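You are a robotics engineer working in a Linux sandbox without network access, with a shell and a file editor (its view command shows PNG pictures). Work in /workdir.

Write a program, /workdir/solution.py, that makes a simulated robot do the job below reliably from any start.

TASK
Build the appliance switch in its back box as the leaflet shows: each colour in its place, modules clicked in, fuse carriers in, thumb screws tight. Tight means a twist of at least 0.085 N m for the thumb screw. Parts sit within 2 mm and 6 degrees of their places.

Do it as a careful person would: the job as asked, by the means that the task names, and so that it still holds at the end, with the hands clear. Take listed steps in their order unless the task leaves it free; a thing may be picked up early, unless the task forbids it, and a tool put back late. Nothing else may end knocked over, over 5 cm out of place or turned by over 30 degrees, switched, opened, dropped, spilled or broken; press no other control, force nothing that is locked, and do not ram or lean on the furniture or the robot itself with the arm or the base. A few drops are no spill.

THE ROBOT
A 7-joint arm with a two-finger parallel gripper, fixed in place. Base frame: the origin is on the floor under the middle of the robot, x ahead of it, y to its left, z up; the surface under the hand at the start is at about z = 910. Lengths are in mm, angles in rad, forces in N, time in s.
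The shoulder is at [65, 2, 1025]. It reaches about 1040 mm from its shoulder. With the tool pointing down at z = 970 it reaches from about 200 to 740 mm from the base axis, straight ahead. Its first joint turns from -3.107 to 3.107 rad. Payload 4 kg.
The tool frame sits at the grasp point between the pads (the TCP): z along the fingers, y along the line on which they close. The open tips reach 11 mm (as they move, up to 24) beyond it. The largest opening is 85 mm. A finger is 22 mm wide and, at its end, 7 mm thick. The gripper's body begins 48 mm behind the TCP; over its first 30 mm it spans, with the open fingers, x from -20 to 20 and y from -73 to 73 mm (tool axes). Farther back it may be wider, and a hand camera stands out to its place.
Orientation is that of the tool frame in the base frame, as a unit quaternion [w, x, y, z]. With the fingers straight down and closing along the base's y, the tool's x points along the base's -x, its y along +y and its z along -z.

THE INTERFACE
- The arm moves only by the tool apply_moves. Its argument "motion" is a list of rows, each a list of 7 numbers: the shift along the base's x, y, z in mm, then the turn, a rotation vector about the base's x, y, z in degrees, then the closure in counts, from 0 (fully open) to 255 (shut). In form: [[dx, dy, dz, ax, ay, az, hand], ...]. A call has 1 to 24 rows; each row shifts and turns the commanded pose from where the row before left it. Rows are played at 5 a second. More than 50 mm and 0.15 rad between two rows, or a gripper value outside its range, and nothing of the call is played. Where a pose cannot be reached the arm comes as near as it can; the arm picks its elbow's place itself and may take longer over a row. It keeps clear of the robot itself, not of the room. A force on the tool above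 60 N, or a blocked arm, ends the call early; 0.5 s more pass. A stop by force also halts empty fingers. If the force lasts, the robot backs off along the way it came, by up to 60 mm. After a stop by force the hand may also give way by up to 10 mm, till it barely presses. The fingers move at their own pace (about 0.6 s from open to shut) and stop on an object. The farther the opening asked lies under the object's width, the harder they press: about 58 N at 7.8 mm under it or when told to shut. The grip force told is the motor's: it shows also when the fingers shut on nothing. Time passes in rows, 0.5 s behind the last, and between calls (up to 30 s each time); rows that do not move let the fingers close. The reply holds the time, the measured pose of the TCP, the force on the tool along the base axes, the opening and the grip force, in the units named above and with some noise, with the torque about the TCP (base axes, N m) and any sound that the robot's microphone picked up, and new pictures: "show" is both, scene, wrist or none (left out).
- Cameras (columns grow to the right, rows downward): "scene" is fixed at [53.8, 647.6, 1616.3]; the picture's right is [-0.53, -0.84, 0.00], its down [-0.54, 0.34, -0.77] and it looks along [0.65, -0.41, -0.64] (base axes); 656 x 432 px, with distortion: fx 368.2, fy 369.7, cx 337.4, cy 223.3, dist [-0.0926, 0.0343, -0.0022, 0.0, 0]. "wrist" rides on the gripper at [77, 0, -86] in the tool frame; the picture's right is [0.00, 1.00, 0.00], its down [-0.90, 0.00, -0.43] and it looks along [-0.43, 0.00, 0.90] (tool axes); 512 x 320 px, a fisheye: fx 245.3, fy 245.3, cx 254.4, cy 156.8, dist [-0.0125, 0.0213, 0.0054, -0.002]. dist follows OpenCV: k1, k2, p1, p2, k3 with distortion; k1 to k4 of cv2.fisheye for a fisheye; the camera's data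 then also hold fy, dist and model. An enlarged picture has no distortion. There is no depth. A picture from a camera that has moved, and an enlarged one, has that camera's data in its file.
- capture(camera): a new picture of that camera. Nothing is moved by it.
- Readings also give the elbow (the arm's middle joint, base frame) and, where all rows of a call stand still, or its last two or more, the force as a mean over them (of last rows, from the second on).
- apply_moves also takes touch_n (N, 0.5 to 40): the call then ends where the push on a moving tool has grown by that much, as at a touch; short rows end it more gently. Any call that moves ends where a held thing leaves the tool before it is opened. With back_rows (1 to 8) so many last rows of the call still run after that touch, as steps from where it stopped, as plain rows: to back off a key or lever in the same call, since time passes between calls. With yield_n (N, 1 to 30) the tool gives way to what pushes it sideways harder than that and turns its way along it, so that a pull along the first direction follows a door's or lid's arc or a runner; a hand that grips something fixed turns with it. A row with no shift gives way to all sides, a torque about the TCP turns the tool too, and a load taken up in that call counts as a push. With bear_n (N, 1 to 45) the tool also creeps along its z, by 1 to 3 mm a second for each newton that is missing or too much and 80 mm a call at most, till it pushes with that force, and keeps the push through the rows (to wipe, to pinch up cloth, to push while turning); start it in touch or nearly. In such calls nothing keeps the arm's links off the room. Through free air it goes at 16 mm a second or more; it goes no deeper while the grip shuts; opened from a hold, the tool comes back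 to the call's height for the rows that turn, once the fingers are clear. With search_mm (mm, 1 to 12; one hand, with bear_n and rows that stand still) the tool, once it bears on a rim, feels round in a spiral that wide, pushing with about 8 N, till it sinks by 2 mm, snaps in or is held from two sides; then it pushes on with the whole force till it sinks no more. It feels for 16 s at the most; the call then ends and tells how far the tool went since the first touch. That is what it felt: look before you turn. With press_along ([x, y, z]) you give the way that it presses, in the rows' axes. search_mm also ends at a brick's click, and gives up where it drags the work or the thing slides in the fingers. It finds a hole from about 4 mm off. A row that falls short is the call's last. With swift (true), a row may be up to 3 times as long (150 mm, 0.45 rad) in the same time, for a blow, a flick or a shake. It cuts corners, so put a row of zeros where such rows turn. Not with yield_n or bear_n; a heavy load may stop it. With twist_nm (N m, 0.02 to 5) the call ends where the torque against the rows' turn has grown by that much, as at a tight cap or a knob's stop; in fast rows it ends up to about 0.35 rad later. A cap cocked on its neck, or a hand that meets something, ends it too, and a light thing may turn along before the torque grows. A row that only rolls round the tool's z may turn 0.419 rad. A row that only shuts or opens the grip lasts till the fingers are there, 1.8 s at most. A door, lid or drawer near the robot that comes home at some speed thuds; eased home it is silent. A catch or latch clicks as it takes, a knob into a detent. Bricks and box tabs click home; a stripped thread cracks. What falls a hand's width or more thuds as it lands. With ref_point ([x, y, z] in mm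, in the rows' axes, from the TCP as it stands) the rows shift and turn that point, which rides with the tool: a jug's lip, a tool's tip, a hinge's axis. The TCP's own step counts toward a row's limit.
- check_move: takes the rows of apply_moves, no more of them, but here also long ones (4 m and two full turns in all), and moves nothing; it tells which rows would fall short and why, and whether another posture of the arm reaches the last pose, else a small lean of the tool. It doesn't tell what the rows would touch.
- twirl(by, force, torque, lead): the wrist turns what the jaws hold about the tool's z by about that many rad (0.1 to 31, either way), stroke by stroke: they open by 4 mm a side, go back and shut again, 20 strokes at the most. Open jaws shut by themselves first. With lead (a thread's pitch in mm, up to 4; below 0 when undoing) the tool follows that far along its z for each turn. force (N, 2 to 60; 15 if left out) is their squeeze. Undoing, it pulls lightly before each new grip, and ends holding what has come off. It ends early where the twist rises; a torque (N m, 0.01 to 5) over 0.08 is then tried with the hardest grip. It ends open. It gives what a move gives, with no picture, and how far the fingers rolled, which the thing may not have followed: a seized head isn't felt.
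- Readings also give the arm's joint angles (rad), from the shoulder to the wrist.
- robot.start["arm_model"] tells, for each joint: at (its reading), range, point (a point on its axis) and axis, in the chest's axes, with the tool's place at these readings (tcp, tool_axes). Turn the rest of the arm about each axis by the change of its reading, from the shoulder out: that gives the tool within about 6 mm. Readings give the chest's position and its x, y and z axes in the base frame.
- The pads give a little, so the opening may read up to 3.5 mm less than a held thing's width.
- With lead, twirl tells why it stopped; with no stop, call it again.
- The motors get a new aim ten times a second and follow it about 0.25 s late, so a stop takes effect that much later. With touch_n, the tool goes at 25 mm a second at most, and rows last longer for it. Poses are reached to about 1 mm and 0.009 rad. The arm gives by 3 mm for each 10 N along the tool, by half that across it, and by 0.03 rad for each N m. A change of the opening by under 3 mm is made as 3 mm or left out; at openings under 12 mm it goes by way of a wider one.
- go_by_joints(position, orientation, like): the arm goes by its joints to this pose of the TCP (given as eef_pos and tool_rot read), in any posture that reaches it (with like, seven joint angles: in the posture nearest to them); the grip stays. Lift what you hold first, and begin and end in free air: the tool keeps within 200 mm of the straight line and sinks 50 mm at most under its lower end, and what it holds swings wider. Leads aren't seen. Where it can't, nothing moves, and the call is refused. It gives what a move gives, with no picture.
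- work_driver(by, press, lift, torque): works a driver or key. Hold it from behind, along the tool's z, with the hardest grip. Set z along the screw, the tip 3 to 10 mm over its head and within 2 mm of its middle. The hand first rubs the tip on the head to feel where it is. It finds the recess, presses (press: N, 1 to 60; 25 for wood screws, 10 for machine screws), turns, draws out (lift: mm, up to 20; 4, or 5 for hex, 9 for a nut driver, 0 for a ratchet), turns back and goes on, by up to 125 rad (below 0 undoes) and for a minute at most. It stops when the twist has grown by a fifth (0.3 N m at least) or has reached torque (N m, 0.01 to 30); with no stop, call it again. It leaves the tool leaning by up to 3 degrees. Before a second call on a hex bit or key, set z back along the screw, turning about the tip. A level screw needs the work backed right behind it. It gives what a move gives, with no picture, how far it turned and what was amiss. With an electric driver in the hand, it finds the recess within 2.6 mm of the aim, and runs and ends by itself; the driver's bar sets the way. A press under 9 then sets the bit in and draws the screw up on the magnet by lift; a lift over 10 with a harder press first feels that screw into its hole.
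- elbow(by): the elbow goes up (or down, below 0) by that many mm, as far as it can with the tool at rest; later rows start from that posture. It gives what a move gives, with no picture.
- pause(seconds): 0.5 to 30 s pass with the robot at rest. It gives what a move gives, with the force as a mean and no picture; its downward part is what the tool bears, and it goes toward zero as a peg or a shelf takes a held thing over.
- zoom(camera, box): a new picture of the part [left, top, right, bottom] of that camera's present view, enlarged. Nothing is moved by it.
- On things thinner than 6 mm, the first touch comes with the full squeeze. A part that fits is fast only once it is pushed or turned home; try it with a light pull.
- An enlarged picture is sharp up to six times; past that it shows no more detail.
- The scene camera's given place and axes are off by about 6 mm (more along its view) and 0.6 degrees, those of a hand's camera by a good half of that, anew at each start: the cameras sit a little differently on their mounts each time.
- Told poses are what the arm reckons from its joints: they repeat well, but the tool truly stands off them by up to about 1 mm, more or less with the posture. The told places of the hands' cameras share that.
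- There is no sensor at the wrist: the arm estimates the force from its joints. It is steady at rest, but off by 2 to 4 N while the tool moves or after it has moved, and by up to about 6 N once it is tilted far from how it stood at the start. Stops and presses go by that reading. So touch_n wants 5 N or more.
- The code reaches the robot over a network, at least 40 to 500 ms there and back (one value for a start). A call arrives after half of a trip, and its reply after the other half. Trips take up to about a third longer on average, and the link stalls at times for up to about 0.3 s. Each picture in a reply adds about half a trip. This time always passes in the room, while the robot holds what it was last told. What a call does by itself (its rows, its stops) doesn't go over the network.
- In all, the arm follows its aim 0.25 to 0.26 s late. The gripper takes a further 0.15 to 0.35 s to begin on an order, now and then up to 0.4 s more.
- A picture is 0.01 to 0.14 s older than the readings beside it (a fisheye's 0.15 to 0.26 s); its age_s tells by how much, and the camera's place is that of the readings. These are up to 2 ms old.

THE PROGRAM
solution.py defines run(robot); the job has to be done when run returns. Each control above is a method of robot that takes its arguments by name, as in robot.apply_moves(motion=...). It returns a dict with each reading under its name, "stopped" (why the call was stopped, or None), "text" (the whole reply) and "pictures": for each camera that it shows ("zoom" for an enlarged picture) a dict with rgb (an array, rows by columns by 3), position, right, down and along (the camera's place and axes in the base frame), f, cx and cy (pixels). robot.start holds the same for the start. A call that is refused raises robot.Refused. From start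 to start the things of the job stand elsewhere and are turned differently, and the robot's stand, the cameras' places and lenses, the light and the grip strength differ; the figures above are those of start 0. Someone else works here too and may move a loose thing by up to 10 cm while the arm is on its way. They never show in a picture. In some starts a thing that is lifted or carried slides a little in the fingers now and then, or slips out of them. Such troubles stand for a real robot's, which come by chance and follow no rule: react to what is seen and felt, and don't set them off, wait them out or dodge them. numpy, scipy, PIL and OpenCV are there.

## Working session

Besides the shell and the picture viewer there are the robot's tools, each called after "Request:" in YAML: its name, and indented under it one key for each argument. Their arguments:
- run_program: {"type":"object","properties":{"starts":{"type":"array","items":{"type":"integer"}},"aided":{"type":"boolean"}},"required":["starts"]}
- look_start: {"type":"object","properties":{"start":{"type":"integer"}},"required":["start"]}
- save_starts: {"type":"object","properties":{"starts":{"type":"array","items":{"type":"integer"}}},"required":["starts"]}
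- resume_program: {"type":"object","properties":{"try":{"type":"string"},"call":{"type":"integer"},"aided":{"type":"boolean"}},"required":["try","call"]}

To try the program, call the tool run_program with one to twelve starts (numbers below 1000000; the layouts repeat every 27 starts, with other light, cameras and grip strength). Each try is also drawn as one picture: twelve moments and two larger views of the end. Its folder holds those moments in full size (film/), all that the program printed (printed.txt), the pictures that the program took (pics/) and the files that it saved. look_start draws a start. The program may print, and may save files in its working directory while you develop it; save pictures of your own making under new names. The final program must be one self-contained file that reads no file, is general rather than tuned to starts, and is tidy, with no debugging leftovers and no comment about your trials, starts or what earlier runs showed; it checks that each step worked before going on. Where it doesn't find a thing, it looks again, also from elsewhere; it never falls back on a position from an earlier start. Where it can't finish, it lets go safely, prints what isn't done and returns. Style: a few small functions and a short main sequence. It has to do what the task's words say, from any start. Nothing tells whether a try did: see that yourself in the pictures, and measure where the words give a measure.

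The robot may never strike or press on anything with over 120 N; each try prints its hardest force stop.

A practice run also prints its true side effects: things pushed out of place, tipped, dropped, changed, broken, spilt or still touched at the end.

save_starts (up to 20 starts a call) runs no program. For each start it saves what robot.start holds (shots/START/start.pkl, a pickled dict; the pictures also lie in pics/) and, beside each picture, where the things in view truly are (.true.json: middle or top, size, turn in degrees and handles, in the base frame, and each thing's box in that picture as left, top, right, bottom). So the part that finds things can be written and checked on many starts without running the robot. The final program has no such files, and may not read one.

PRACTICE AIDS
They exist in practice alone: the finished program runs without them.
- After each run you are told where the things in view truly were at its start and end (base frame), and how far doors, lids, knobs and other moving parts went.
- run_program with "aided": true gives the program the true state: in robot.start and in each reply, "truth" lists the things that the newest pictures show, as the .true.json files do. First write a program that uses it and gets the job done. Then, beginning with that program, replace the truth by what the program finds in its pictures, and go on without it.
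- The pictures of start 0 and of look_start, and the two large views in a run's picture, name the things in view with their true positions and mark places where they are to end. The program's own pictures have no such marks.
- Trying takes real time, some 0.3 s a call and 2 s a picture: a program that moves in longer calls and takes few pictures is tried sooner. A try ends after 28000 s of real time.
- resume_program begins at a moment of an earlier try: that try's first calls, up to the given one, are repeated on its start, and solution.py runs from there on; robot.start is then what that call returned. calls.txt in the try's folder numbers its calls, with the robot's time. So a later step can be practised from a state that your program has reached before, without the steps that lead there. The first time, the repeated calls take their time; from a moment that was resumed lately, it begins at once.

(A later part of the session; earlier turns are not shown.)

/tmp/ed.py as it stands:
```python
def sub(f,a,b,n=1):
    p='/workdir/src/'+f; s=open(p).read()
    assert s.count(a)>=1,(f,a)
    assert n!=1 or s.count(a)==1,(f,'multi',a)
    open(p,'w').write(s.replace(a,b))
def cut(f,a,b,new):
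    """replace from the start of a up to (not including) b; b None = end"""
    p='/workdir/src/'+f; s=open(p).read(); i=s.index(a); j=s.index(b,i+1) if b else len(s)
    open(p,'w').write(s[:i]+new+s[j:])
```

```bash
cd /workdir && cat src/h_plan.py src/j_main.py
```

```text
# ---------------------------------------------------------------- planning

def resting_places(cell, part, near, *rests):
    """Poses for the part, in its steady rests and these, at a few roomy places in easy reach, well back from the edge."""
    things, shape, places = cell.things(part), part.kind.shape, []
    points = carry(cell.bench, [(x, y, 0) for x in range(-380, 341, 20) for y in range(-40, 201, 20)])
    merits = np.array([gap(shift(point)[None] @ cuboid((-1, 1), (-1, 1), (0, 40)), things, min(shape.radius + 35, 70))
                       - max(abs(norm((point - SHOULDER)[:2]) - 450), 70) / 4 - norm(point - near) / 40
                       - max(0, 50 - carry(inv(cell.bench), point)[1]) / 3
                       for point in points])
    rests += tuple(rest for rest, _ in part.kind.rests[:part.kind.steady])
    turns = [turn(Z, angle) @ rest for rest in rests for angle in range(0, 360, 30)]
    while len(places) < 5 * len(turns) and merits.max() > -40:
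        spot = points[merits.argmax()]
        merits[norm(points - spot, axis=1) < 55] = -np.inf
        places += [T for T in (laid(shape, R, spot) for R in turns) if gap(T @ shape.cuboids, things) > 12]
    return places


def rides(screw, frame):
    """Whether the one is a screw that lies across the other, a grid frame."""
    return screw.kind is SCREWS and frame.kind is FRAMES and gap(raised(screw.cuboids, -7), frame.cuboids) < -1.5


def beneath(cell, part):
    return [frame for frame in cell.loose if rides(part, frame)]


def clearance(cell, part, tool, width):
    """How much room the hand has around the part, just clear of it, and on its way in."""
    tips, obstacles = tool @ fingers(width, width + 5), cell.obstacles(part, *beneath(cell, part))
    if lowest(tips) < cell.bench[2, 3] + 0.3:
        return 0
    return min(gap(tips, obstacles[1:]), *(gap(body(T, NOTHING), obstacles) - 2 for T in (tool, backed(tool, HOVER))))


def way_out(cell, part, tool):
    """Rows that take the gripped part up, sliding it out first where something overhangs it."""
    things, cuboids = cell.things(part, *beneath(cell, part)), grown(part.cuboids, -1.5)
    eaves = [grown(other.cuboids, 6) for other in cell.loose if other.kind is PLATES and other is not part]
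    snug = min(0, gap(cuboids, things) - 0.1)
    for obstacles, length, angle in product((np.vstack([things, *eaves]), things), (0, 20, 40, 60), range(0, 360, 45)):
        aside = length * turn(Z, angle)[:3, 0]
        moves = [shift(2 * Z + aside * k / 4) for k in range(1, 5)] + [shift(z * Z + aside) for z in (8, 14, 20, 30, 45)]
        if all(gap(M @ cuboids, obstacles) > (snug if M[2, 3] < 10 else min(length / 5, 4)) and leeway(M @ tool) > 0
               for M in moves) and (not length or not part.fallen):
            return [M @ tool for M in moves[0 if length else 4:]]
    return line(tool, raised(tool, 45), 8)


def effort(tools):
    """The cost of tool poses by their tilt and their reach."""
    spare = np.minimum.reduce([leeway(T) for T in (tools, backed(tools, HOVER), raised(tools, 45))])
    return np.where((spare > 0.02) & (tools[..., 2, 2] < -0.3), 2 + tools[..., 2, 2] + 3 * (0.25 - spare).clip(0), np.inf)


def skewed(cell, part):
    """Grasps that are a little askew to the part, for where the arm cannot meet it squarely."""
    found = []
    for grasp, angle in product(part.kind.grasps, (-13, 13)):
        tool, tip = part.T @ grasp.T, tip_reach(grasp.width) - 5
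        for axis in (tool[2, :3], X):
            T = backed(backed(tool, -tip) @ turn(axis, angle), tip)
            lift = max(0, cell.bench[2, 3] + 0.5 - lowest(T @ fingers(grasp.width + 2, grasp.width + 7)))
            if lift < 3:
                found.append(Grasp(inv(part.T) @ raised(T, lift), grasp.width + 2, grasp.cost + 2))
    return found


def equal_poses(part):
    """The poses that describe a part equally well: a screw is round, and its grasps take its y to point up."""
    if part.kind is not SCREWS:
        return [part.T]
    level = heading(part.T[2, 1::-1] * (1, -1))
    return [part.T @ turn(Z, level + spin) for spin in range(0, 360 if abs(part.T[2, 2]) > 0.8 else 1, 40)]


def plan(cell, part, seat=None):
    """The first hop of a part toward its seat, or else to a free place some way off; or None."""
    kind = part.kind
    seats = [] if seat is None else [raised(seat @ turn(Z, angle), kind.proud + 1) for angle in range(0, 360, kind.period)]
    for awkward in (False, True):  # the second round allows skewed grasps, and laying it down as it lies
        places = [T for T in resting_places(cell, part, part.middle, *[pose(part.T[:3, :3])] * awkward)
                  if seats or norm((T - part.T)[:3, 3]) > 80]
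        for part.T in equal_poses(part):
            hop = first_hop(cell, part, seats, places, kind.finals + kind.grasps + skewed(cell, part) * awkward)
            if hop:
                return hop


def first_hop(cell, part, seats, places, choices):
    """Finds the cheapest way through a graph whose nodes are poses and grasps. Gives its first grasp,
    the pose to put the part in, and whether that is the last."""
    poses = np.array([part.T, *seats, *places])
    costs = effort(poses[:, None] @ np.array([grasp.T for grasp in choices])) + [grasp.cost for grasp in choices]
    costs[1:len(seats) + 1, len(part.kind.finals):] = np.inf
    if beneath(cell, part):  # the frame is in the way of all but the shank
        costs[0, [grasp.width > 6 for grasp in choices]] = np.inf
    unchecked, n = np.ones(costs.shape, bool), len(poses)
    while n > 1:
        rows, columns = np.nonzero(np.isfinite(costs))
        graph = csr_matrix((costs[rows, columns], (rows, columns + n)), (n + len(choices),) * 2)
        totals, before = csgraph.dijkstra(graph, False, 0, True)
        path = [1 + totals[1:len(seats) + 1 if seats else n].argmin()]
        if np.isinf(totals[path[0]]):
            break
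        while path[0]:
            path.insert(0, before[path[0]])
        edges = [(min(pair), max(pair) - n) for pair in zip(path, path[1:])]
        if not any(unchecked[edge] for edge in edges):
            log('plan', part.kind.name, [(int(p), int(g), round(float(costs[p, g]), 1)) for p, g in edges], (~unchecked).sum())  # dev
            return choices[path[1] - n], poses[path[2]], len(path) == 3
        for p, g in filter(unchecked.__getitem__, edges):
            room = clearance(cell, part, poses[p] @ choices[g].T, choices[g].width)
            costs[p, g], unchecked[p, g] = costs[p, g] + 5 / room if room > 0.7 else np.inf, False
# ---------------------------------------------------------------- the job

ATTEMPTS = 10  # at each step


def get_clear(cell):
    """Lifts the hand, and lays down what it still holds."""
    cell.rise()
    with suppress(Trouble):
        check_grip(cell)
    if cell.held:
        lay_down(cell)
    cell.arm.straighten()


def recover(cell, attempt):
    """Gets the hand free, and looks for what is missing."""
    get_clear(cell)
    search_box(cell)
    cell.arm.asked, spin = 85, (-60, 0, 60)[attempt % 3]
    views = survey(cell, spin)
    if views and not spin:
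        search_clutter(cell, views)


def choose(cell, kind, seat, proud):
    """The part for a seat: one that is in it to within proud, else the nearest that has not failed too often."""
    for part in cell.parts:
        x, y, z = carry(inv(seat), part.T[:3, 3])
        if part.kind is kind and np.hypot(x, y) < 3 and abs(z) < proud and part.T[2, 2] > 0.97:
            part.T, part.seated, part.fallen = seat, True, False
            return part
    parts = [part for part in cell.loose if part.kind is kind or part.kind is MODULES and kind.host is FRAME]
    if not parts:
        for part in cell.loose:
            part.sure = part.sure and not alike(part.kind, kind)
        raise Trouble(f"no {kind.name} was found")
    return min(parts, key=lambda part: (part.faults // 2, not part.fallen, part.kind is not kind, not part.sure,
                                        norm((part.T - seat)[:3, 3])))


def fit_part(cell, kind, seat):
    """Does one step of the leaflet, and tries again where something goes wrong."""
    for attempt in range(ATTEMPTS):
        part = None
        try:
            if attempt:
                recover(cell, attempt)
            part = choose(cell, kind, seat, kind.entry - 1 if attempt < 5 else kind.proud + 2)
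            if part.fallen and not part.sure:
                move_part(cell, part)
                check_doubts(cell)
                part = choose(cell, kind, seat, 0)
            if not part.seated:
                move_part(cell, part, seat)
            return secure(cell, part)
        except Exception as trouble:
            log('TROUBLE', trouble, '' if isinstance(trouble, Trouble) else __import__('traceback').format_exc())  # dev
            if part:
                part.faults += 1
            if attempt == ATTEMPTS - 1:
                raise Trouble(trouble) from trouble


def run(robot):
    cell, steps = Cell(robot), list(STEPS)
    try:
        find_bench(cell)
        place_leaflet(cell)
        cell.at_first = survey(cell, thorough=True)
        cell.before = overview(cell)
        while steps:
            fit_part(cell, steps[0][0], cell.bench @ steps[0][1])
            steps.pop(0)
    except Trouble as trouble:
        print(f"Stopped, as {trouble}. Not fitted:", ", ".join(kind.name for kind, _ in steps))
    with suppress(Trouble):
        get_clear(cell)
```

```bash
cd /workdir && cat src/i_work.py
```

```text
# ---------------------------------------------------------------- handling

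def opening_for(cell, part, tool, width):
    """An opening that clears the part, as widely as the things around allow."""
    return width + np.clip(2 * clearance(cell, part, tool, width), 5, 13)


def approach(cell, part, grasp):
    """Hovers at the grasp and looks. Tells whether the part is still as it was taken to be."""
    arm, before, kind = cell.arm, part.T, part.kind
    arm.asked = grasp.width + 13
    cell.travel(backed(part.T @ grasp.T, HOVER))
    observe(cell, arm.view(part.middle, kind.shape.radius + 35), part)
    if part not in cell.parts or part.kind is not kind:
        raise Trouble(f"the {kind.name} is not where it was")
    moved, turned = apart(before, part.T)
    return moved < 6 and turned < 12 and clearance(cell, part, part.T @ grasp.T, grasp.width) > 0.3


def take(cell, part, grasp):
    """Grips the part from the hover pose, and lifts it."""
    arm, tool = cell.arm, part.T @ grasp.T
    rows = way_out(cell, part, tool)
    arm.asked = opening_for(cell, part, tool, grasp.width)
    arm.slide(backed(tool, HOVER - 20), 10)
    left = arm.feel(tool, 7)
    log('take', part.kind.name, grasp.width, 'left', left, untwist(inv(tool) @ arm.T))  # dev
    if left < (9 if part.kind is SCREWS else 3):
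        arm.grip(grasp.width - 9)
    if abs(arm.opening - grasp.width) > 3.5 or arm.asked > grasp.width:
        retreat(arm, grasp.width + 9)
        if part.fallen:
            nudge(cell, part)
        raise Trouble(f"the {part.kind.name} could not be gripped")
    part.T = shift((inv(arm.T) @ tool)[:3, 3] * (1, 0, 1)) @ inv(grasp.T)
    cell.held, cell.grasp = part, grasp
    cell.parts.remove(part)
    arm.move(rows)
    check_grip(cell)


def check_grip(cell):
    if cell.held and cell.arm.opening < max(cell.grasp.width - 4.5, 1.5):
        name, cell.held = cell.held.kind.name, None
        raise Trouble(f"the {name} slipped out of the fingers")


def retreat(arm, opening):
    arm.grip(opening)
    arm.slide(backed(arm.aim, HOVER))


def release(cell, T):
    """Lets go of the held part, which comes to lie at T, and backs off."""
    part, cell.held = cell.held, None
    part.T, part.fallen = T, False
    cell.parts.append(part)
    retreat(cell.arm, opening_for(cell, part, cell.arm.T, cell.grasp.width))


def put_down(cell, T):
    arm, tool = cell.arm, T @ inv(cell.held.T)
    cell.travel(raised(tool, 30))
    left = arm.feel(raised(tool, -4))
    if left > 8:
        left = arm.feel(raised(tool, -4), 9)
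    log('put down', cell.held.kind.name, left - 4, untwist(inv(cell.bench) @ T))  # dev
    check_grip(cell)
    release(cell, T)


def lay_down(cell):
    places = np.array(resting_places(cell, cell.held, cell.arm.T[:3, 3]))
    tools = places @ inv(cell.held.T)
    for k in effort(tools).argsort():
        if clearance(cell, cell.held, tools[k], cell.grasp.width) > 2 and np.isfinite(effort(tools[k])):
            return put_down(cell, places[k])
    raise Trouble("there is no place to lay it down")


def line_up(cell, seat):
    """Holds the part over its seat, and fits it and its host to one picture. Gives the seat as it shows there."""
    arm, part, shape = cell.arm, cell.held, cell.held.kind.shape
    host = min((p for p in cell.parts if p.seated and p.kind.shape is part.kind.host),
               key=lambda p: norm(p.middle - seat[:3, 3]))
    cell.travel(raised(seat, part.kind.entry + 20) @ inv(part.T))
    check_grip(cell)
    held = arm.T @ part.T
    view = arm.view((carry(held, shape.middle) + raised(seat, part.kind.entry)[:3, 3]) / 2, shape.radius + 25)
    T, support = likeliest(
        refine([view], shape, backed(arm.T, -slid) @ part.T, (size, 0.2, size, 0.3, 1.5 * size, 0.3), axes=arm.T)
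        for slid, size in ((0, 1), (4, 1.5), (0, 3), (9, 2)))
    log('in hand', carry(inv(arm.T) @ T, shape.middle) - carry(part.T, shape.middle), untwist(inv(arm.T) @ T @ inv(part.T))[3:], support)  # dev
    if support < 0.45:
        raise Trouble(f"the {part.kind.name} has turned in the fingers")
    part.T, covers = inv(arm.T) @ T, np.vstack([cell.things(host)[1 + len(FIXTURES):], T @ shape.cuboids])
    T, support = refine([view], host.kind.shape, host.T, (0.8, 0.8, 0.4, 0.1, 0.1, 0.4), grown(covers, -0.3), cell.bench)
    log('host', untwist(inv(seat) @ T @ inv(host.T) @ seat), support)  # dev
    return T @ inv(host.T) @ seat if support > 0.3 else seat


def push_in(cell, tool):
    """Lowers the held part until the tool is at this pose, feeling for the hole. Tells whether it got there."""
    arm, kind, snapped = cell.arm, cell.held.kind, False

    def height():
        check_grip(cell)
        return arm.T[2, 3] - tool[2, 3]

    arm.slide(raised(tool, kind.entry + 12))
    arm.feel(raised(tool, -2))
    log('touch', height(), untwist(inv(tool) @ arm.T))  # dev
    if height() < kind.proud + 1 and not kind.push:
        return True
    if height() > 1.5:
        arm.bear(min(kind.push, 12) or 6, 5)
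        log('bore', height())  # dev
    if height() > kind.entry - 2.5:
        arm.bear(10, 8, search_mm=4)
        log('searched', height(), untwist(inv(tool) @ arm.T))  # dev
    if kind.push and height() < kind.entry - 2.5:
        snapped = arm.bear(kind.push, 12)
        log('pushed', height(), untwist(inv(tool) @ arm.T), snapped)  # dev
    arm.bear(2, 5)
    return snapped or height() < (8.5 if kind is SCREWS else kind.proud + 1.6)  # a screw may rest on the box's lug


def insert(cell, seat):
    """Puts the held part into its seat and lets go."""
    arm, part = cell.arm, cell.held
    lead = shift(-part.kind.push / 45 * unit((seat[:3, 3] - SHOULDER) * (1, 1, 0)))  # a hard push bends the arm outward
    for _ in range(3):
        if push_in(cell, lead @ line_up(cell, seat) @ inv(part.T)):
            log('off middle', carry(inv(seat), (arm.T @ part.T)[:3, 3]))  # dev
            part.seated = True
            return release(cell, seat)
        arm.slide(raised(arm.aim, 25), 10)
    raise Trouble(f"the {part.kind.name} does not go in")


def lose(cell, part, why):
    """Strikes off a part that is not as it should be, so that it is looked for anew."""
    cell.parts.remove(part)
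    raise Trouble(f"the {part.kind.name} {why}")


def nudge(cell, part):
    """Sets the shut fingers on a part, and drags it a little way toward where there is room."""
    arm, obstacles, corners = cell.arm, cell.obstacles(part), carry(part.T, part.kind.shape.corners)
    top = corners[corners[:, 2] > corners[:, 2].max() - 3].mean(0)
    inward, turns = unit(carry(cell.bench, 100 * Y) - top), [turn(Z, angle) for angle in range(0, 360, 30)]

    def merit(tool, way):
        hand = min(gap(body(shift(k * way) @ tool, fingers(0, 0)), obstacles, 3) for k in (0, 15, 30))
        return 2 * hand + gap(shift(15 * way + 3 * Z) @ part.cuboids, obstacles, 2) + way @ inward - effort(tool)

    tools = [shift(top) @ R @ grasp.T for R in turns for grasp in grasps(0 * Z, Y, 0, -Z, (0, 35))]
    tool, way = max(product(tools, [R[:3, 0] for R in turns]), key=lambda option: merit(*option))
    log('nudge', show(cell, part), way @ cell.bench[:3, :3], merit(tool, way))  # dev
    arm.asked = 0
    cell.travel(backed(tool, 35))
    arm.feel(raised(tool, -6))
    arm.bear(5, 4)
    arm.feel(shift(30 * way) @ arm.aim, 12)
    arm.slide(backed(arm.aim, 35))
    lose(cell, part, "lay where it could not be gripped")


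def make_room(cell, part, seat):
    """Moves a loose part away from one that cannot be gripped, where that helps; else nudges the part itself."""
    others = [other for other in cell.loose if other is not part and other.kind is not PLATES
              and gap(part.cuboids, other.cuboids, 90) < 90 and not rides(part, other)]
    cleared = copy(cell)
    cleared.parts = [other for other in cell.parts if other not in others]
    if plan(cleared, part, seat):
        for other in sorted(others, key=lambda other: gap(part.cuboids, other.cuboids, 90)):
            if plan(cell, other):
                return move_part(cell, other)
    nudge(cell, part)


def move_part(cell, part, seat=None):
    """Brings a part into its seat, or else to a free place, with as many new grips as that takes."""
    for _ in range(9):
        hop = plan(cell, part, seat)
        if not hop:
            make_room(cell, part, seat)
            continue
        grasp, T, last = hop
        if not approach(cell, part, grasp):
            continue
        riders = [p for p in cell.loose if rides(p, part)]
        if riders:
            move_part(cell, riders[0])
            continue
        take(cell, part, grasp)
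        if last and seat is not None:
            return insert(cell, raised(T, -part.kind.proud - 1))
        put_down(cell, T)
        if last:
            return
    raise Trouble(f"the {part.kind.name} does not stay as it is put")


# ---------------------------------------------------------------- securing

def from_above(point, width):
    """The upright tool pose with the finger tips at the point and the wrist nearest to the middle of its range."""
    tools = [shift(point) @ turn(Z, angle) @ grasps(0 * Z, Y, width)[0].T for angle in range(0, 360, 15)]
    return min(tools, key=lambda T: abs(joints_for(T)[6]))


def standing(cell, part, view):
    """How far a part that was put in stands above its seat, by a picture."""
    covers = grown(cell.things(part), -0.3)
    T, support = likeliest(refine([view], part.kind.shape, raised(part.T, z), (0.8, 0.8, 2, 1, 1, 0.6), covers) for z in (0, 5, 10, 15))
    log('stands', part.kind.name, untwist(inv(part.T) @ T), support)  # dev
    if support < 0.45:
        lose(cell, part, "is not in its place")
    return T[2, 3] - part.T[2, 3]


def touch_top(cell, part):
    """Sets the shut fingers on the middle of a part's top. Gives their height when the part is home."""
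    tool = from_above(carry(part.T, part.kind.shape.corners[:, 2].max() * Z), 0)
    tool = min((pose(part.T[:3, :3], tool[:3, 3]) @ turn(Z, angle) @ turn(X, 180) for angle in range(0, 360, 90)),
               key=lambda T: apart(T, tool)[1])
    cell.arm.asked = 0
    cell.travel(raised(tool, 35))
    cell.arm.feel(raised(tool, -4))
    return tool[2, 3]


def press_home(cell, part):
    """Presses on a part, and feels whether it is home."""
    arm, level = cell.arm, touch_top(cell, part)
    for radius in (2, 3, 0):
        if arm.T[2, 3] > level + 1:
            arm.bear(part.kind.push or 15, 10)
        part.felt = arm.T[2, 3] - level
        log('pressed', part.felt)  # dev
        if part.felt < 1.8 or not radius:
            break
        arm.wiggle(5, radius)
    arm.slide(raised(arm.aim, HOVER))
    if not -3 < part.felt < 1.8:
        lose(cell, part, "is not home")


def grip_head(cell, screw, tool):
    arm = cell.arm
    arm.asked = 36
    arm.slide(backed(tool, 22))
    if arm.feel(tool, 7) < 2:
        arm.grip(8)
    log('screw gripped', arm.opening, untwist(inv(tool) @ arm.T))  # dev
    if abs(arm.opening - 14) > 3:
        retreat(arm, 36)
        lose(cell, screw, "does not stand in its hole")


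def settle(cell, screw, tool):
    """Feels whether a screw has sunk into the box's lug. If not, rights it from two sides and feels for the hole."""
    arm, plate = cell.arm, next(part for part in cell.parts if part.kind is PLATES)
    for radius in (1, 1.5, 2, 2.5, 0):
        level = touch_top(cell, screw) + plate.felt
        screw.felt = arm.T[2, 3] - level
        log('screw felt', screw.felt)  # dev
        arm.slide(raised(arm.aim, 12))
        if screw.felt < SCREWS.proud + 1.8:
            return
        if radius:
            grip_head(cell, screw, tool @ turn(Z, 90))
            arm.grip(36)
            grip_head(cell, screw, tool)
            arm.wiggle(4, radius)
            log('screw wiggled', untwist(inv(tool) @ arm.T))  # dev
            arm.bear(2, 3)
            retreat(arm, 36)
    lose(cell, screw, "does not find its thread")


def tighten(cell, screw):
    """Turns a thumb screw until it is tight at two tries in a row."""
    arm, tool, stops = cell.arm, from_above(carry(screw.T, 30 * Z), 14), 0
    settle(cell, screw, tool)
    grip_head(cell, screw, tool)
    for _ in range(7):
        stopped = arm.read(arm.robot.twirl(by=12.5, force=15, torque=0.13, lead=0.8))
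        stops, arm.asked = stops + 1 if stopped and "twist" in stopped else 0, arm.opening
        log('twirled', stops, untwist(inv(tool) @ arm.T))  # dev
        if stops == 2 or arm.opening < 14:
            break
        if arm.T[2, 3] < tool[2, 3] - 3:
            arm.slide(raised(arm.aim, 3))
    arm.slide(raised(arm.aim, HOVER))
    arm.unwind()
    arm.straighten()
    if stops < 2:
        raise Trouble("the thumb screw does not get tight")


def secure(cell, part):
    """Sees to it that a part that was put in is home, and a screw tight."""
    if part.kind is SCREWS:
        tighten(cell, part)
    view = None if part.kind.proud else overview(cell)
    if not view or standing(cell, part, view) > 1.8:
        press_home(cell, part)
        view = overview(cell)
    cell.before = view
```

```bash
cd /workdir && cat src/g_sight.py
```

```text
# ---------------------------------------------------------------- finding things

def label_match(view, T, word):
    """How well a rocker at this pose shows the word, read along its y."""
    face = view.sample(view.rgb, carry(T, np.mgrid[-5:5:40j, -11:11:88j, 17.5:18].T[0].swapaxes(0, 1)))
    ink = norm(face - np.median(face, (0, 1)), axis=2)
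    text = cv2.putText(np.zeros((60, 260), np.float32), word, (5, 45), cv2.FONT_HERSHEY_SIMPLEX, 1.5, 1, 6)
    crops = []
    for image in (ink, text):
        x, y, width, height = cv2.boundingRect(np.uint8(image >= image.max() / 2))
        crops.append(cv2.resize(image[y:y + height, x:x + width], (48, 10), interpolation=cv2.INTER_AREA).ravel())
    return np.corrcoef(crops)[0, 1]


def identify_module(view, part, covers):
    """Sets a module's kind by the colour of its rocker, and turns its pose so that the label reads right."""
    eye = carry(inv(part.T), view.eye)
    points = np.stack(np.meshgrid(np.linspace(-7, 7, 8), np.linspace(-11, 11, 8), (15, 16, 17)), -1).reshape(1, -1, 3)
    seen = (SWITCH.cast(eye, points[0] - eye)[0] == ANY) & view.sees(carry(part.T, points[0]), covers)
    if seen.sum() > 10:
        shares = view.sample(view.paints, carry(part.T, points))[0, seen].mean(0)
        paint = max(SWITCHES, key=lambda paint: shares[paint])
        coloured = shares[paint] > (0.08 if seen.sum() > 60 else 0.15)
        part.kind = SWITCHES[paint] if coloured else FUSES if seen.sum() > 60 else part.kind
        part.share = round(float(shares[paint]), 2), int(seen.sum())  # dev
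        if coloured and seen.all() and unit(eye)[2] > 0.7 and norm(eye) < 240:
            matches = [label_match(view, part.T @ turn(Z, angle), LABELS[paint]) for angle in (0, 180)]
            part.share += tuple(np.round(matches, 2).tolist())  # dev
            if matches[1] > max(matches[0] + 0.15, 0.4):
                part.T = part.T @ turn(Z, 180)


def identify_carrier(view, part, covers):
    """Turns a fuse carrier's pose so that its brass contacts are where they show. Tells whether they do."""
    side = np.sign(carry(inv(part.T), view.eye)[0])
    spots = np.array([[(6 * side, y, z) for y in (-9, -8, -7, 7, 8, 9) for z in (1.5, 2.5, 3.5)]])
    poses = [part.T @ shift(12 * Z) @ turn(X, angle) @ shift(-12 * Z) for angle in range(0, 360, 90)]
    points = np.vstack([carry(T, spots) for T in poses])
    red, green, blue = cv2.split(view.sample(view.rgb, points))
    brass = ((green - blue) / (red - blue + 0.01)).mean(1)
    brass = brass - np.roll(brass, 2)
    part.share = [round(float(b), 2) for b in brass[:2]], round(float(abs(unit(view.eye - part.middle) @ part.T[:3, 0])), 2)  # dev
    facing = abs(unit(view.eye - part.middle) @ part.T[:3, 0]) > 0.35 and view.sees(points, covers).all()
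    clear = facing and np.diff(np.sort(brass))[-1] > 0.07
    if clear:
        part.T = poses[brass.argmax()]
    return clear


def identify(view, part, covers):
    if part.kind.host is FRAME:
        identify_module(view, part, covers)
    if part.kind is CARRIERS:
        part.sure = part.sure or identify_carrier(view, part, covers)
    else:
        part.sure = part.sure or part.kind is not MODULES and (part.kind.host is FRAME or norm(view.eye - part.middle) < 240)


def rests_at(cell, kind, point):
    """The poses in which a part may lie on the work top under a point."""
    point, step = point * (1, 1, 0) + cell.bench[2, 3] * Z, 6 if kind.shape.radius > 50 else 15
    framed = kind is SCREWS and any(p.kind is FRAMES and gap(p.cuboids, shift(point)[None]) < 12 for p in cell.loose)
    return [laid(kind.shape, pose(cell.bench[:3, :3]) @ turn(Z, angle - 90) @ rest, point)
            for rest, period in kind.rests + (ON_RAIL,) * framed for angle in range(0, period, step)]


def locate(cell, view, part, covers, known=True):
    """Moves a part to where the picture shows it, trying all its rests if need be. Tells whether it is there."""
    shape, T, support, match = part.kind.shape, part.T, 0, 0
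    sigma = 1.5, 1.5, 0.3, 0.5, 0.5, 2 if shape.radius > 50 else 5
    if known:
        T, match = search(view, shape, [T], 6, covers)[0]
        T, support = likeliest(refine([view], shape, start, sigma, covers) for start in (part.T, T))
    if support < 0.7:
        other, other_match = search(view, shape, rests_at(cell, part.kind, part.middle), 0.8 * shape.radius, covers)[0]
        if other_match > max(match, 0.25):
            other, other_support = refine([view], shape, other, sigma, covers)
            if other_support > support + 0.05:
                T, support, match, part.sure = other, other_support, other_match, False
    part.match, part.support = match, support  # dev
    if support < (0.55 if match < 0.25 else 0.35 if part.kind is not SCREWS else 0.42 if known else 0.48):
        return False
    part.T = T
    identify(view, part, covers)
    return True


SIGNS = ((PLATES, (LIGHT,), 60, 0.6), (CARRIERS, (ORANGE,), 5, 0.45), (MODULES, (DARK, LIGHT, *SWITCHES), 12, 0.8),
         (FRAMES, (DARK,), 18, 0.3), (SCREWS, (METAL,), 5, 0.45))


def on_top(cell, points):
    """Which points are over the part of the work top where things may lie."""
    return (abs(carry(inv(cell.bench), points)[..., :2] - (-25, 110)) < (415, 245)).all(-1)


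def in_sight(view, part, covers):
    return view.sees(carry(part.T, part.kind.shape.corners), covers).mean() > 0.8


def covers_for(cell, part):
    """What may hide a part. A screw shows on a grid frame and through its windows, and hides little itself."""
    clear = [other for other in cell.loose if other.kind is (FRAMES if part.kind is SCREWS else SCREWS)]
    return grown(cell.things(part, *clear), -0.3)


def discover(cell, view, kind, paints, size, least):
    """Adds the parts of a kind that show in the picture, where its paints are not those of a known thing."""
    shape, level = kind.shape, cell.bench[2, 3]
    grid = view.ground(view.onto(view.eye + view.T[:3, 2], level), 130, 2)[0]
    free = view.sees(grid) & on_top(cell, grid)
    signs, untried = view.paints[..., paints].max(2), np.ones(free.shape)
    for _ in range(12):
        part = Part(kind, SAME)
        covers = covers_for(cell, part)
        heat = view.sample(signs * (1 - view.mask(grown(covers, 3))), grid)[..., 0] * free
        heat = (blur(heat, size / 3) - (kind is SCREWS) * blur(view.sample(signs, grid)[..., 0], 8) / 2) * untried
        if heat.max() < least:
            break
        seed = grid[np.unravel_index(heat.argmax(), heat.shape)]
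        untried *= norm(grid - seed, axis=2) > shape.radius
        part.T = shift(view.onto(seed, level + 8) - shape.middle)
        with suppress(Trouble):
            if locate(cell, view, part, covers, False) and in_sight(view, part, NOTHING):
                cell.parts.append(part)
                log('  new', show(cell, part))  # dev


def alike(kind, other):
    return kind is other or kind.host is other.host is FRAME


def needed(kind):
    return sum(alike(kind, other) for other, _ in STEPS)


def observe(cell, view, target=None):
    """Brings what is known of the loose parts up to date with the picture."""
    for kind, *sign in SIGNS:
        for part in cell.loose:
            if kind is SCREWS and part.kind is FRAMES:
                view.fade(part.cuboids)
        for part in cell.loose:
            if alike(part.kind, kind) and (part is target or not part.fallen and in_sight(view, part, covers_for(cell, part))):
                with suppress(Trouble):
                    if not locate(cell, view, part, covers_for(cell, part)):
                        cell.parts.remove(part)
                    log('  seen' if part in cell.parts else '  gone', show(cell, part))  # dev
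        if sum(part.seated and alike(part.kind, kind) for part in cell.parts) < needed(kind):
            discover(cell, view, kind, *sign)
    for part in cell.loose:
        if part.kind is SCREWS and gap(part.cuboids, covers_for(cell, part)[1:]) < -5:  # it can't be inside another thing
            cell.parts.remove(part)
            log('  inside', show(cell, part))  # dev


def missing(cell):
    """The signs of the shapes of which fewer usable parts are known than the job needs."""
    usable = [part.kind for part in cell.parts if part.seated or part.faults < 3]
    return [sign for sign in SIGNS if sum(alike(kind, sign[0]) for kind in usable) < needed(sign[0])]


def check_doubts(cell):
    """Looks closely, from several sides, at the parts that are not yet sure."""
    for lean in ((30, 0, 0), (15, 30, 0), (15, -30, 0), (60, 0, 0)):
        for part in cell.loose:
            if part in cell.parts and not part.sure and not part.fallen:
                with suppress(Trouble):
                    observe(cell, cell.look(part.middle, 190, part.kind.shape.radius + 40, lean), part)


def survey(cell, spin=0, thorough=False):
    """Looks over the work top, nearest places first, until no part is missing. Gives the views by their places."""
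    places, views = [(x, y, 10) for x in (-350, -185, -20, 145, 310) for y in (-30, 175)] + [(270, 290, 10)], {}
    place = carry(inv(cell.bench), cell.arm.T[:3, 3])
    while places and (thorough or missing(cell)):
        place = places.pop(norm(np.subtract(places, place), axis=1).argmin())
        with suppress(Trouble):
            views[place] = cell.look(carry(cell.bench, place), 330, 190, (45, 0, spin))
            observe(cell, views[place])
        if not thorough and not missing(cell):
            check_doubts(cell)
    check_doubts(cell)
    return views


def overview(cell):
    """The view of the whole box, always from the same place."""
    cell.arm.asked = 85
    return cell.look(carry(cell.bench, 50 * Z), 270, 140, (0, 0, 0))


# ---------------------------------------------------------------- finding what has fallen onto other things

def strongest(cell, view, sign, news):
    """How strongly the paints of a kind show in the new pixels of a picture, and the point where they do."""
    heat = blur(news * view.paints[..., sign[1]].max(2), min(sign[2], 12) / 1.5 * view.f / 300)
    pixel = np.unravel_index(heat.argmax(), heat.shape)[::-1]
    points = view.eye + np.arange(100, 700)[:, None] * unit(view.T[:3, :3] @ np.r_[pixel - view.centre, view.f])
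    return heat.max(), points[hidden(cell.obstacles(), view.eye, points).argmax()]


def unrest(shape, T, obstacles):
    """How far a pose is from resting on something: it may float, or stick in it."""
    return max(0, abs(gap(T @ shape.cuboids, obstacles, 10) + 0.75) - 2.25)


def lying_poses(cell, view, kind, seed):
    """Poses at any tilt that the picture suggests over the seed, at depths where they rest, and the seats nearby."""
    shape, random, obstacles = kind.shape, cell.random, cell.obstacles()
    for lift, angle in product((6, 22, 38), range(0, 360, 45)):
        poses = [shift(seed + lift * unit(view.eye - seed))
                 @ turn(random.normal(size=3), max(0, random.uniform(-400, 1200)) / shape.radius)
                 @ turn(Z, angle + random.uniform(0, 45)) @ rest @ shift(-shape.middle)
                 for rest, _ in kind.rests * (120 // len(kind.rests))]
        T = search(view, shape, poses, shape.radius, NOTHING)[0][0]
        poses = [shift(depth * unit(carry(T, shape.middle) - view.eye)) @ T for depth in range(-20, 21, 4)]
        yield from (T for T in poses if unrest(shape, T, obstacles) < shape.radius / 30)
    seats = [cell.bench @ seat for other, seat in STEPS if alike(other, kind)]
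    yield from (raised(T, z) for T in seats for z in (0, 8) if norm(T[:3, 3] - seed) < shape.radius + 25)


def shaken(cell, kind, T):
    """A pose some way off from this one. One window of a slab is like the next."""
    middle, slip = kind.shape.middle, 28 * cell.random.integers(-1, 2) * (kind in (FRAMES, PLATES))
    stray = cell.random.normal(size=6) * np.repeat([6, 600 / kind.shape.radius], 3) * cell.random.uniform(0, 1)
    return T @ shift(middle + slip * X) @ twist(stray) @ shift(-middle)


def fit_freely(cell, views, shape, poses, size):
    """The poses fitted to the views with all their freedom, the likeliest first."""
    covers, obstacles, fits = grown(cell.things(), -1), cell.obstacles(), []
    for T in poses:
        with suppress(Trouble):
            T, support = refine(views, shape, T, [size] * 3 + [150 / shape.radius] * 3, covers)
            fits.append((T, support - 0.04 * unrest(shape, T, obstacles)))
    return sorted(fits, key=lambda fit: -fit[1])


def rummage(cell, view, sign, news):
    """Looks for a part that lies anyhow, on or against other things, where a picture shows something new."""
    kind, shape, (heat, seed) = sign[0], sign[0].shape, strongest(cell, view, sign, news)
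    log('rummage', kind.name, heat, carry(inv(cell.bench), seed))  # dev
    if heat < 0.25:
        return
    views = [view] + [cell.look(seed + 20 * Z, 210, shape.radius + 45, (15, side, 0)) for side in (30, -30)]
    view = copy(view)
    view.paints = view.paints * np.float32(0.4 + 0.6 * news[..., None])
    fits = fit_freely(cell, views, shape, lying_poses(cell, view, kind, seed), 2)
    log('rummaged first', len(fits), [round(float(fit[1]), 2) for fit in fits[:3]])  # dev
    for _ in range(2):
        fits += fit_freely(cell, views, shape, [shaken(cell, kind, T) for T, _ in fits[:4] * 4], 3)
        fits.sort(key=lambda fit: -fit[1])
        log('rummaged next', [round(float(fit[1]), 2) for fit in fits[:1]])  # dev
    T, support = best(fit_freely(cell, views, shape, [T for T, _ in fits[:4]], 1.2))
    log('rummaged', [round(float(fit[1]), 2) for fit in fits[:3]], support)  # dev
    if support > (0.55 if kind is SCREWS else 0.48):
        cell.parts.append(Part(kind, T, fallen=True))
        for side_view in views[1:]:
            identify(side_view, cell.parts[-1], covers_for(cell, cell.parts[-1]))
        log('  fallen', show(cell, cell.parts[-1]))  # dev


def square(cell, middle, half):
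    return carry(cell.bench, np.add(middle, [(x, y, 0) for x in (-half, half) for y in (-half, half)]))


def search_box(cell):
    """Looks for missing parts where the box and its board look different than after the last step."""
    board = cell.bench @ FIXTURES[:1] @ shift(Z) @ np.diag([1.05, 1.05, 2, 1])
    for sign in missing(cell):
        view = overview(cell)
        known = view.mask(grown(np.vstack([NOTHING, *(part.cuboids for part in cell.loose)]), 3))
        rummage(cell, view, sign, view.changes(cell.before, square(cell, 55 * Z, 90)) * view.mask(board) * (1 - known))


def search_clutter(cell, views):
    """Looks for missing parts among the other things, first where a survey looks different than the first one."""
    top, options = cell.bench[None] @ cuboid((-430, 385), (-130, 350), (0, 1)), []
    known = grown(np.vstack([part.cuboids for part in cell.parts]), 2)
    for place, view in views.items():
        changes = view.changes(cell.at_first[place], square(cell, place, 100)) if place in cell.at_first else 0
        options.append((view, (0.3 + 0.7 * changes) * view.mask(top) * (1 - view.mask(known))))
    for _ in range(3):
        for sign in missing(cell):
            view, news = max(options, key=lambda option: strongest(cell, option[0], sign, option[1])[0])
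            tried = shift(strongest(cell, view, sign, news)[1])[None] @ np.diag([20, 20, 20, 1])
            rummage(cell, view, sign, news)
            options = [(view, news * (1 - view.mask(tried))) for view, news in options]


# ---------------------------------------------------------------- finding the bench

def calibrate(cell):
    """Finds how the camera sits on the hand and where the box stands, from views all round it."""
    views, fits, corners = [], [], np.array([[x, y, 45] for x in (-65, 65) for y in (-65, 65)])
    for lean in ((30, 0, 0), (0, 0, 120), (0, 0, 0), (0, 0, -120), (45, 0, -60)):
        views.append(cell.look(carry(cell.bench, 45 * Z), 210, 110, lean))
        starts = [(fits[0][0] if fits else cell.bench) @ shift(x, y, 0) for x, y in product((-9, 0, 9), repeat=2)]
        fits.append(best(refine(views[-1:], BOX, T, (4, 4, 4, 0.3, 0.3, 1.2)) for T in starts))
    sigma = np.array([3, 3, 6, 0.4, 0.4, 0.4, 20, 20, 1, 0.01, 0.01, 5])

    def apparent(view, x):
        return view.T @ inv(twist(x[:6])) @ inv(view.T) @ cell.bench @ twist(x[6:])

    def misses(x):
        pixels = [view.project(carry(apparent(view, x), corners)) - view.project(carry(T, corners))
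                  for view, (T, _) in zip(views, fits)]
        return np.r_[x / sigma, 2 * np.ravel(pixels)]

    for _ in range(2):
        x = least_squares(misses, 0 * sigma, loss="soft_l1").x
        log('mount', x, abs(misses(x)[12:]).reshape(len(views), -1).max(1) / 2, np.array([f[1] for f in fits]))  # dev
        fits = [refine([view], BOX, apparent(view, x), (1, 1, 1, 0.2, 0.2, 0.3)) for view in views]
    if np.median([support for _, support in fits]) < 0.5:
        raise Trouble("that is not the back box")
    cell.arm.camera, cell.bench = cell.arm.camera @ twist(x[:6]), cell.bench @ twist(x[6:])


def place_leaflet(cell):
    """Narrows the room that is kept free for the leaflet to where it stands."""
    poses = [cell.bench @ shift(x, 238, 0) @ turn(Z, angle) @ LEAFLET_LEAN for x in range(-260, 141, 50) for angle in range(-9, 10, 3)]
    for x in (0, -120, 100):
        with suppress(Trouble):
            view = cell.look(carry(cell.bench, (x, 230, 20)), 420, 1000, (45, 0, 0))
            T, support = refine([view], LEAFLET, search(view, LEAFLET_FOOT, poses, 30, NOTHING, 4)[0][0], (4, 4, 0.2, 0.5, 0.5, 1.5))
            log('leaflet', untwist(inv(cell.bench) @ T @ inv(LEAFLET_LEAN)), support)  # dev
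            if support > 0.6:
                cell.leaflet = inv(cell.bench) @ T @ cuboid((-222, 222), (-6, 40), (0, 312))
                return


def find_bench(cell):
    """Looks ahead and to the sides until it finds the box and the face plate on its stand."""
    arm = cell.arm
    arm.unwind()
    for pan in (0, -40, 40, -20, 20, -65, 65):
        with suppress(Trouble):
            ahead = SHOULDER * (1, 1, 0) + carry(turn(Z, pan), 430 * X) + TOP_HEIGHT * Z
            arm.move(glide(arm.aim, home(ahead)) + [home(ahead)] * 2)
            arm.straighten()
            view = arm.view(carry(arm.T @ arm.camera, 400 * Z), 1000)
            cell.bench = search(view, BENCH, [laid(BENCH, turn(Z, pan + angle), ahead) for angle in range(-135, -44, 3)], 330, NOTHING, 3)[0][0]
            support = refine([view], BOX, cell.bench, (6, 6, 3, 0.3, 0.3, 1.5))[1]
            log('lookout', pan, untwist(cell.bench), support)  # dev
            if support > 0.4:
                cell.parts = [Part(BOXES, cell.bench, True)]
                calibrate(cell)
                cell.parts = [Part(BOXES, cell.bench, True), Part(PLATES, cell.bench @ PLATE_STAND, sure=True)]
                return
    raise Trouble("the back box was not found")
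```

```bash
cd /workdir && cat src/z_dev.py inj.py oracle.py /tmp/rum.py /tmp/n1.py ed.py; cat rx
```

```text
import pickle, time
np.set_printoptions(precision=2, suppress=True, linewidth=220)
LOG = open('log.txt', 'w')
class Spy:
    n = 0; t = 0; truth = []
    def __init__(self, robot):
        self.robot, self.start, self.Refused = robot, robot.start, robot.Refused
        self.file = open('calls.pkl', 'wb'); self.keep('start', {}, robot.start)
    def keep(self, name, kw, r):
        Spy.t = r.get('t', Spy.t); Spy.truth = r.get('truth') or Spy.truth
        r = dict(r); r['pictures'] = {k: {a: b for a, b in p.items() if a != 'rgb'} for k, p in r.get('pictures', {}).items()}
        pickle.dump((Spy.n, name, kw, r), self.file); self.file.flush()
    def __getattr__(self, name):
        def call(**kw):
            Spy.n += 1; Spy.last = name, {k: v for k, v in kw.items() if k not in ('motion', 'position', 'orientation', 'like')}, len(kw.get('motion', ''))
            dump()
            r = getattr(self.robot, name)(**kw); self.keep(name, kw, r); return r
        return call
def log(*a): print(f'[{Spy.n} {Spy.t:.0f}s]', *(round(float(x), 2) if isinstance(x, (float, np.floating)) else x for x in a), file=LOG, flush=True)
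def note(a):
    r = a.reply; known = ('t:','eef_pos','tool_rot','wrist_force','moment','opening','grip_force','joint','elbow','chest','mean force','stopped in','truth')
    log('   .', getattr(Spy, 'last', ''), r['eef_pos'], 'F', r['wrist_force'], 'op', r['opening'], 'q3', r['joint angles'][2], ' | '.join(l for l in r['text'].split('\n') if not l.startswith(known))[:200] if Spy.n else '')
_run = run
def run(robot):
    _run(Spy(robot)); log('end, cpu', time.process_time())
def show(cell, p):
    s = f"{p.kind.name} {carry(inv(cell.bench), p.middle).round(1)} up {p.T[2,:3].round(1)} m {getattr(p,'match',0):.2f} s {getattr(p,'support',0):.2f} {getattr(p,'share','')}"
    T = [t for t in Spy.truth if p.kind.name.split()[-1] in t['name']]
    if T:
        t = min(T, key=lambda t: norm(t['centre'] - p.middle)); s += f" | {t['name'][:6]} err {(p.middle - t['centre']).round(1)}"
    return s
STATES = open('states.pkl', 'wb')
def dump():
    c = globals().get('CELL'); f = lambda p: (p.kind.name, p.T, p.seated, p.sure)
    if c and Spy.last[0] == 'zoom':
        pickle.dump((Spy.n, dict(parts=[f(p) for p in c.parts], held=c.held and f(c.held), grasp=c.grasp and (c.grasp.T, c.grasp.width, c.grasp.cost), bench=c.bench, leaflet=c.leaflet,
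                    camera=c.arm.camera, gains=c.arm.gains, T=c.arm.T, opening=c.arm.opening, asked=c.arm.asked, lens={k: (v if k != 'rgb' else v[..., :1] * 0) for k, v in c.arm.lens.items()} if Spy.n < 12 else None)), STATES); STATES.flush()
class Injector:
    """dev: lets the held part fall during some carries to the box"""
    def __init__(s, robot):
        s.robot, s.start, s.Refused = robot, robot.start, robot.Refused
        s.rng = np.random.default_rng(int(robot.start['pictures']['wrist']['rgb'].sum()) % 9999); s.done = set()
        globals()['INJECT'], globals()['LAST'] = PLANS[int(s.rng.integers(len(PLANS)))]; log('PLAN', INJECT)
    def __getattr__(s, name): return getattr(s.robot, name)
    def apply_moves(s, motion, **kw):
        c = CELL; step = STEP[0]
        if c.held and not kw and step in INJECT and step not in s.done and c.held.kind is STEPS[step][0]:
            P = carry(inv(c.bench), carry(c.arm.aim @ c.held.T, c.held.kind.shape.middle) + np.cumsum(np.array(motion)[:, :3], 0))
            ok = np.nonzero((abs(P[:, :2]) < 85).all(1) & (P[:, 2] > 68) & (norm(np.array(motion)[:, :3], axis=1) > 1))[0]
            if len(ok):
                k = int(s.rng.choice(ok)); s.done.add(step); h = motion[0][6]
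                log('INJECT', step, c.held.kind.name, P[k])
                s.robot.apply_moves(motion=motion[:k + 1])
                r = s.robot.apply_moves(motion=[[0] * 6 + [max(0, h - 50)]] * 4 + [[0] * 6 + [h]] * 4)
                return dict(r, stopped='the held thing left the tool')
        return s.robot.apply_moves(motion=motion, **kw)
_run0 = run
def run(robot): _run0(Injector(robot))
_fit_part = fit_part; STEP = [-1]
def fit_part(cell, kind, seat):
    STEP[0] += 1
    if STEP[0] >= LAST: raise Trouble('test over')
    _fit_part(cell, kind, seat); log('DONE', STEP[0])
"""Kinematic run of the whole job with perfect perception: tests planning and routing."""
from dev import *
import dev, random
G=dev.__dict__
def setup(s,seed=None):
    cell=Cell(Fake(s)); cell.bench=B=true_bench(s); cell.parts=[Part(BOXES,B,True)]
    cell.leaflet=shift(-45,240,0)@LEAFLET_LEAN@cuboid((-222,222),(-6,40),(0,312))
    src=s if seed is None else seed%14
    M=B@inv(true_bench(src))
    for t in truth(src):
        k=[k for k,_ in STEPS if k.name in t['name']]
        if not k: continue
        sh,T=tpose(t); k=k[0]; T=M@T
        low=carry(T,sh.corners)[:,2].min()-910
        T=shift(0,0,(22 if k is PLATES else low if k is SCREWS and low>2 else 0)-low)@T
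        if seed is not None and k.host in (FRAME,FUSE): T=shift(carry(T,sh.middle))@turn(Z,random.Random(seed+len(cell.parts)).uniform(0,360))@shift(-carry(T,sh.middle))@T
        cell.parts.append(Part(k,T,False,True))
    r=random.Random(seed or s)
    while True:
        T=laid(SCREW,turn(Z,r.uniform(0,360))@turn(X,90),carry(B,(r.uniform(60,370),r.uniform(-130,230),0)))
        if gap(T@SCREW.cuboids,cell.things())>3: break
    cell.parts.append(Part(SCREWS,T,False,True))
    for p in cell.loose:
        if gap(p.cuboids,(B@cell.leaflet)[None])<3: cell.leaflet=shift(0,60,0)@cell.leaflet
    cell.arm.robot.T=home(B[:3,3]); cell.arm.read(cell.arm.robot.reply())
    return cell
def grip(self,o):
    self.asked=min(max(o,0),85); self.play([self.aim]); w=getattr(self,'width',0); self.opening=max(self.opening,w)
_read=Arm.read
def read(self,r):
    x=_read(self,r); c=G.get('CELL')
    if c and c.held: self.opening=max(self.opening,c.grasp.width)
    return x
Arm.read=read; Arm.grip=grip
_take=take
def take2(cell,part,grasp):
    cell.arm.width=grasp.width; HOPS.append(part.kind.name[:3]); _take(cell,part,grasp); cell.arm.width=0
G['take']=take2; G['observe']=lambda *a:None; G['refine']=lambda v,s,T,*a,**k:(T,.8)
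Fake.twirl=lambda s,**k:dict(s.reply(),stopped='twist',opening=22)
Arm.view=lambda *a:True
G['search_box']=G['search_clutter']=lambda *a:None; G['ATTEMPTS']=3
_tighten=tighten
def tighten2(cell,screw):
    cell.arm.width=14; _tighten(cell,screw); cell.arm.width=0
G['tighten']=tighten2
_feel=Arm.feel
def feel(self,goal,force=6): return _feel(self,raised(goal,4) if self.asked==0 else goal,force)
Arm.feel=feel
HOPS=[]; OUT=[]
def log(*a):
    if a[0]=='TROUBLE': OUT.append(str(a[1])+str(a[2])[-300:])
G['log']=log
_route=Cell.route
def job(s,seed=None):
    cell=setup(s,seed); HOPS.clear(); t0=time.time(); bad=[]
    for kind,seat in STEPS:
        OUT.clear(); seat=cell.bench@seat
        try: fit_part(cell,kind,seat)
        except Trouble as e:
            p=min((p for p in cell.loose if p.kind is kind),key=lambda p:norm(p.middle-seat[:3,3]),default=None)
            bad.append(f"FAIL {kind.name} {carry(inv(cell.bench),p.middle).round()[:2] if p else ''} r{norm((p.middle-SHOULDER)[:2]) if p else 0:.0f} {set(OUT)}")
            if cell.held: cell.held=None
            if p: cell.parts.remove(p)
            cell.parts.append(Part(kind,seat,True)); continue
        if OUT: bad.append(f"{kind.name} {len(OUT)} {set(OUT)}")
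    print(s,seed,'hops',len(HOPS),'sim',round(cell.arm.robot.t),'cpu',round(time.time()-t0),*bad,sep=' ',flush=True)
if __name__=='__main__':
    for a in sys.argv[1:]:
        job(*map(int,a.split(',')))
"""replay of search_box: rum.py 021_27:465 ..."""
from dev import *
import dev,re
G=dev.__dict__
def cases(R):
    L=[l for l in open(f'runs/{R}/log.txt') if ']    .' not in l]; S=states(R); out=[]; before=None
    for l in L:
        n=int(l[1:].split()[0]) if l[0]=='[' else 0
        if ('] plan' in l and before is None) or '] DONE' in l: before=max(k for k in S if k<=n) if before is None or 'stands' in prev or True else before
        m=re.search(r'\] rummage (\D+) ([\d.]+) \[(.*)\]',l)
        if m and float(m[2])>=.25 and n in S and abs(carry(inv(S[n]['bench']),(S[n]['T']@S[n]['camera'])[:3,3])-carry(inv(S[before]['bench']),(S[before]['T']@S[before]['camera'])[:3,3])).max()<3: out.append((n,before,m[1]))
        prev=l
    return out
def replay(R,n,before,name):
    S=states(R); c,v=restore(R,n); c.before=restore(R,before)[1]; ns=[k for k in sorted(S) if k>n][:2]; sides=[restore(R,k)[1] for k in ns]; it=iter(sides*5)
    c.look=lambda *a,**k:next(it); G['overview']=lambda c:v; sign=next(s for s in SIGNS if s[0].name==name); G["missing"]=lambda c,*a:[sign]
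    OUT=[]; G['log']=lambda *a:OUT.append(a); old=list(c.parts); t0=time.time(); search_box(c)
    new=[p for p in c.parts if p not in old]; C={k:r for k,_,_,r in calls(R)}
    T=[t for k in [n]+ns for t in C[k].get('truth') or [] if name.split()[-1] in t['name'] and not any(norm(p.middle-t['centre'])<5 and alike(p.kind,sign[0]) for p in old)]
    t=min(T,key=lambda t:norm(carry(inv(c.bench),t['centre'])[:2]),default=None)
    s=f"{R[4:]}:{n} {name} seed {OUT[0][3].round()} sup {[a[1] for a in OUT if a[0]=='rummaged first']} {[a[-1][0] if a[-1] else 0 for a in OUT if a[0] in ('rummaged first','rummaged next')]} {[round(float(a[2]),2) for a in OUT if a[0]=='rummaged']} "
    if t: s+=f"truth {carry(inv(c.bench),t['centre']).round()} tilt {t['tilt']} "
    for p in new: s+=f"{p.kind.name} err {norm(p.middle-t['centre']) if t else -1:.1f} tilt {np.degrees(np.arccos(p.T[2,2])):.0f}"
    print(s,f'cpu {time.time()-t0:.0f}',flush=True); return c,[v]+sides
if sys.argv[1:] and sys.argv[1]!='lib':
  for a in sys.argv[1:]:
    R,_,ns=a.replace('_','_start').partition(':'); last=None
    for n,before,name in cases(R):
        if (str(n) in ns.split(',')) if ns else before!=last: replay(R,n,before,name)
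        last=before
import sys
sys.argv=['','lib']
exec(open('/tmp/rum.py').read())
import dev
for R,n0 in (('021_start31',368),('021_start35',723),('021_start32',376),('021_start35',579),('021_start35',891),('021_start35',937),('021_start27',329),('021_start27',465),('021_start30',185),('021_start36',70),('021_start29',198)):
    n,before,name=next(c for c in cases(R) if c[0]==n0)
    c,vs=replay(R,n,before,name); p=c.parts[-1]
    kind,seat=next((k,s) for k,s in STEPS if alike(k,p.kind) and not any(q.seated and alike(q.kind,k) and norm((q.T-c.bench@s)[:3,3])<5 for q in c.parts))
    t0=time.time(); hop=plan(c,p,c.bench@seat)
    if hop:
        tool=p.T@hop[0].T; rows=way_out(c,p,tool)
        print('   plan width',hop[0].width,'last',hop[2],'clear',round(clearance(c,p,tool,hop[0].width),1),'tilt',round(np.degrees(np.arccos(-tool[2,2]))),'out',len(rows),(rows[-1]-tool)[:3,3].round(),'sure',p.sure,round(time.time()-t0))
    else: print('   no plan',round(time.time()-t0))
    f=Fake(0); f.T=c.arm.aim=c.arm.T; c.arm.robot=f; dev.log=lambda *a:print('     ',*a)
    t0=time.time()
    try: nudge(c,p)
    except Trouble as e: print('     ',e,round(time.time()-t0))
def sub(f,a,b,n=1):
    p='/workdir/src/'+f.replace('.py','')+'.py'; s=open(p).read()
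    assert s.count(a)>=1,(f,a)
    assert n!=1 or s.count(a)==1,(f,'multi',a)
    open(p,'w').write(s.replace(a,b))
def cut(f,a,b,new):
    """replace from the start of a up to (not including) b; b None = end"""
    p='/workdir/src/'+f.replace('.py','')+'.py'; s=open(p).read(); i=s.index(a); j=s.index(b,i+1) if b else len(s)
    open(p,'w').write(s[:i]+new+s[j:])
#!/bin/bash
# rx script args : run a /tmp script from /workdir
f=$1; shift; cd /workdir; python3 -c "import sys; sys.argv=['']+sys.argv[1:]; exec(open('$f').read())" "$@"
```

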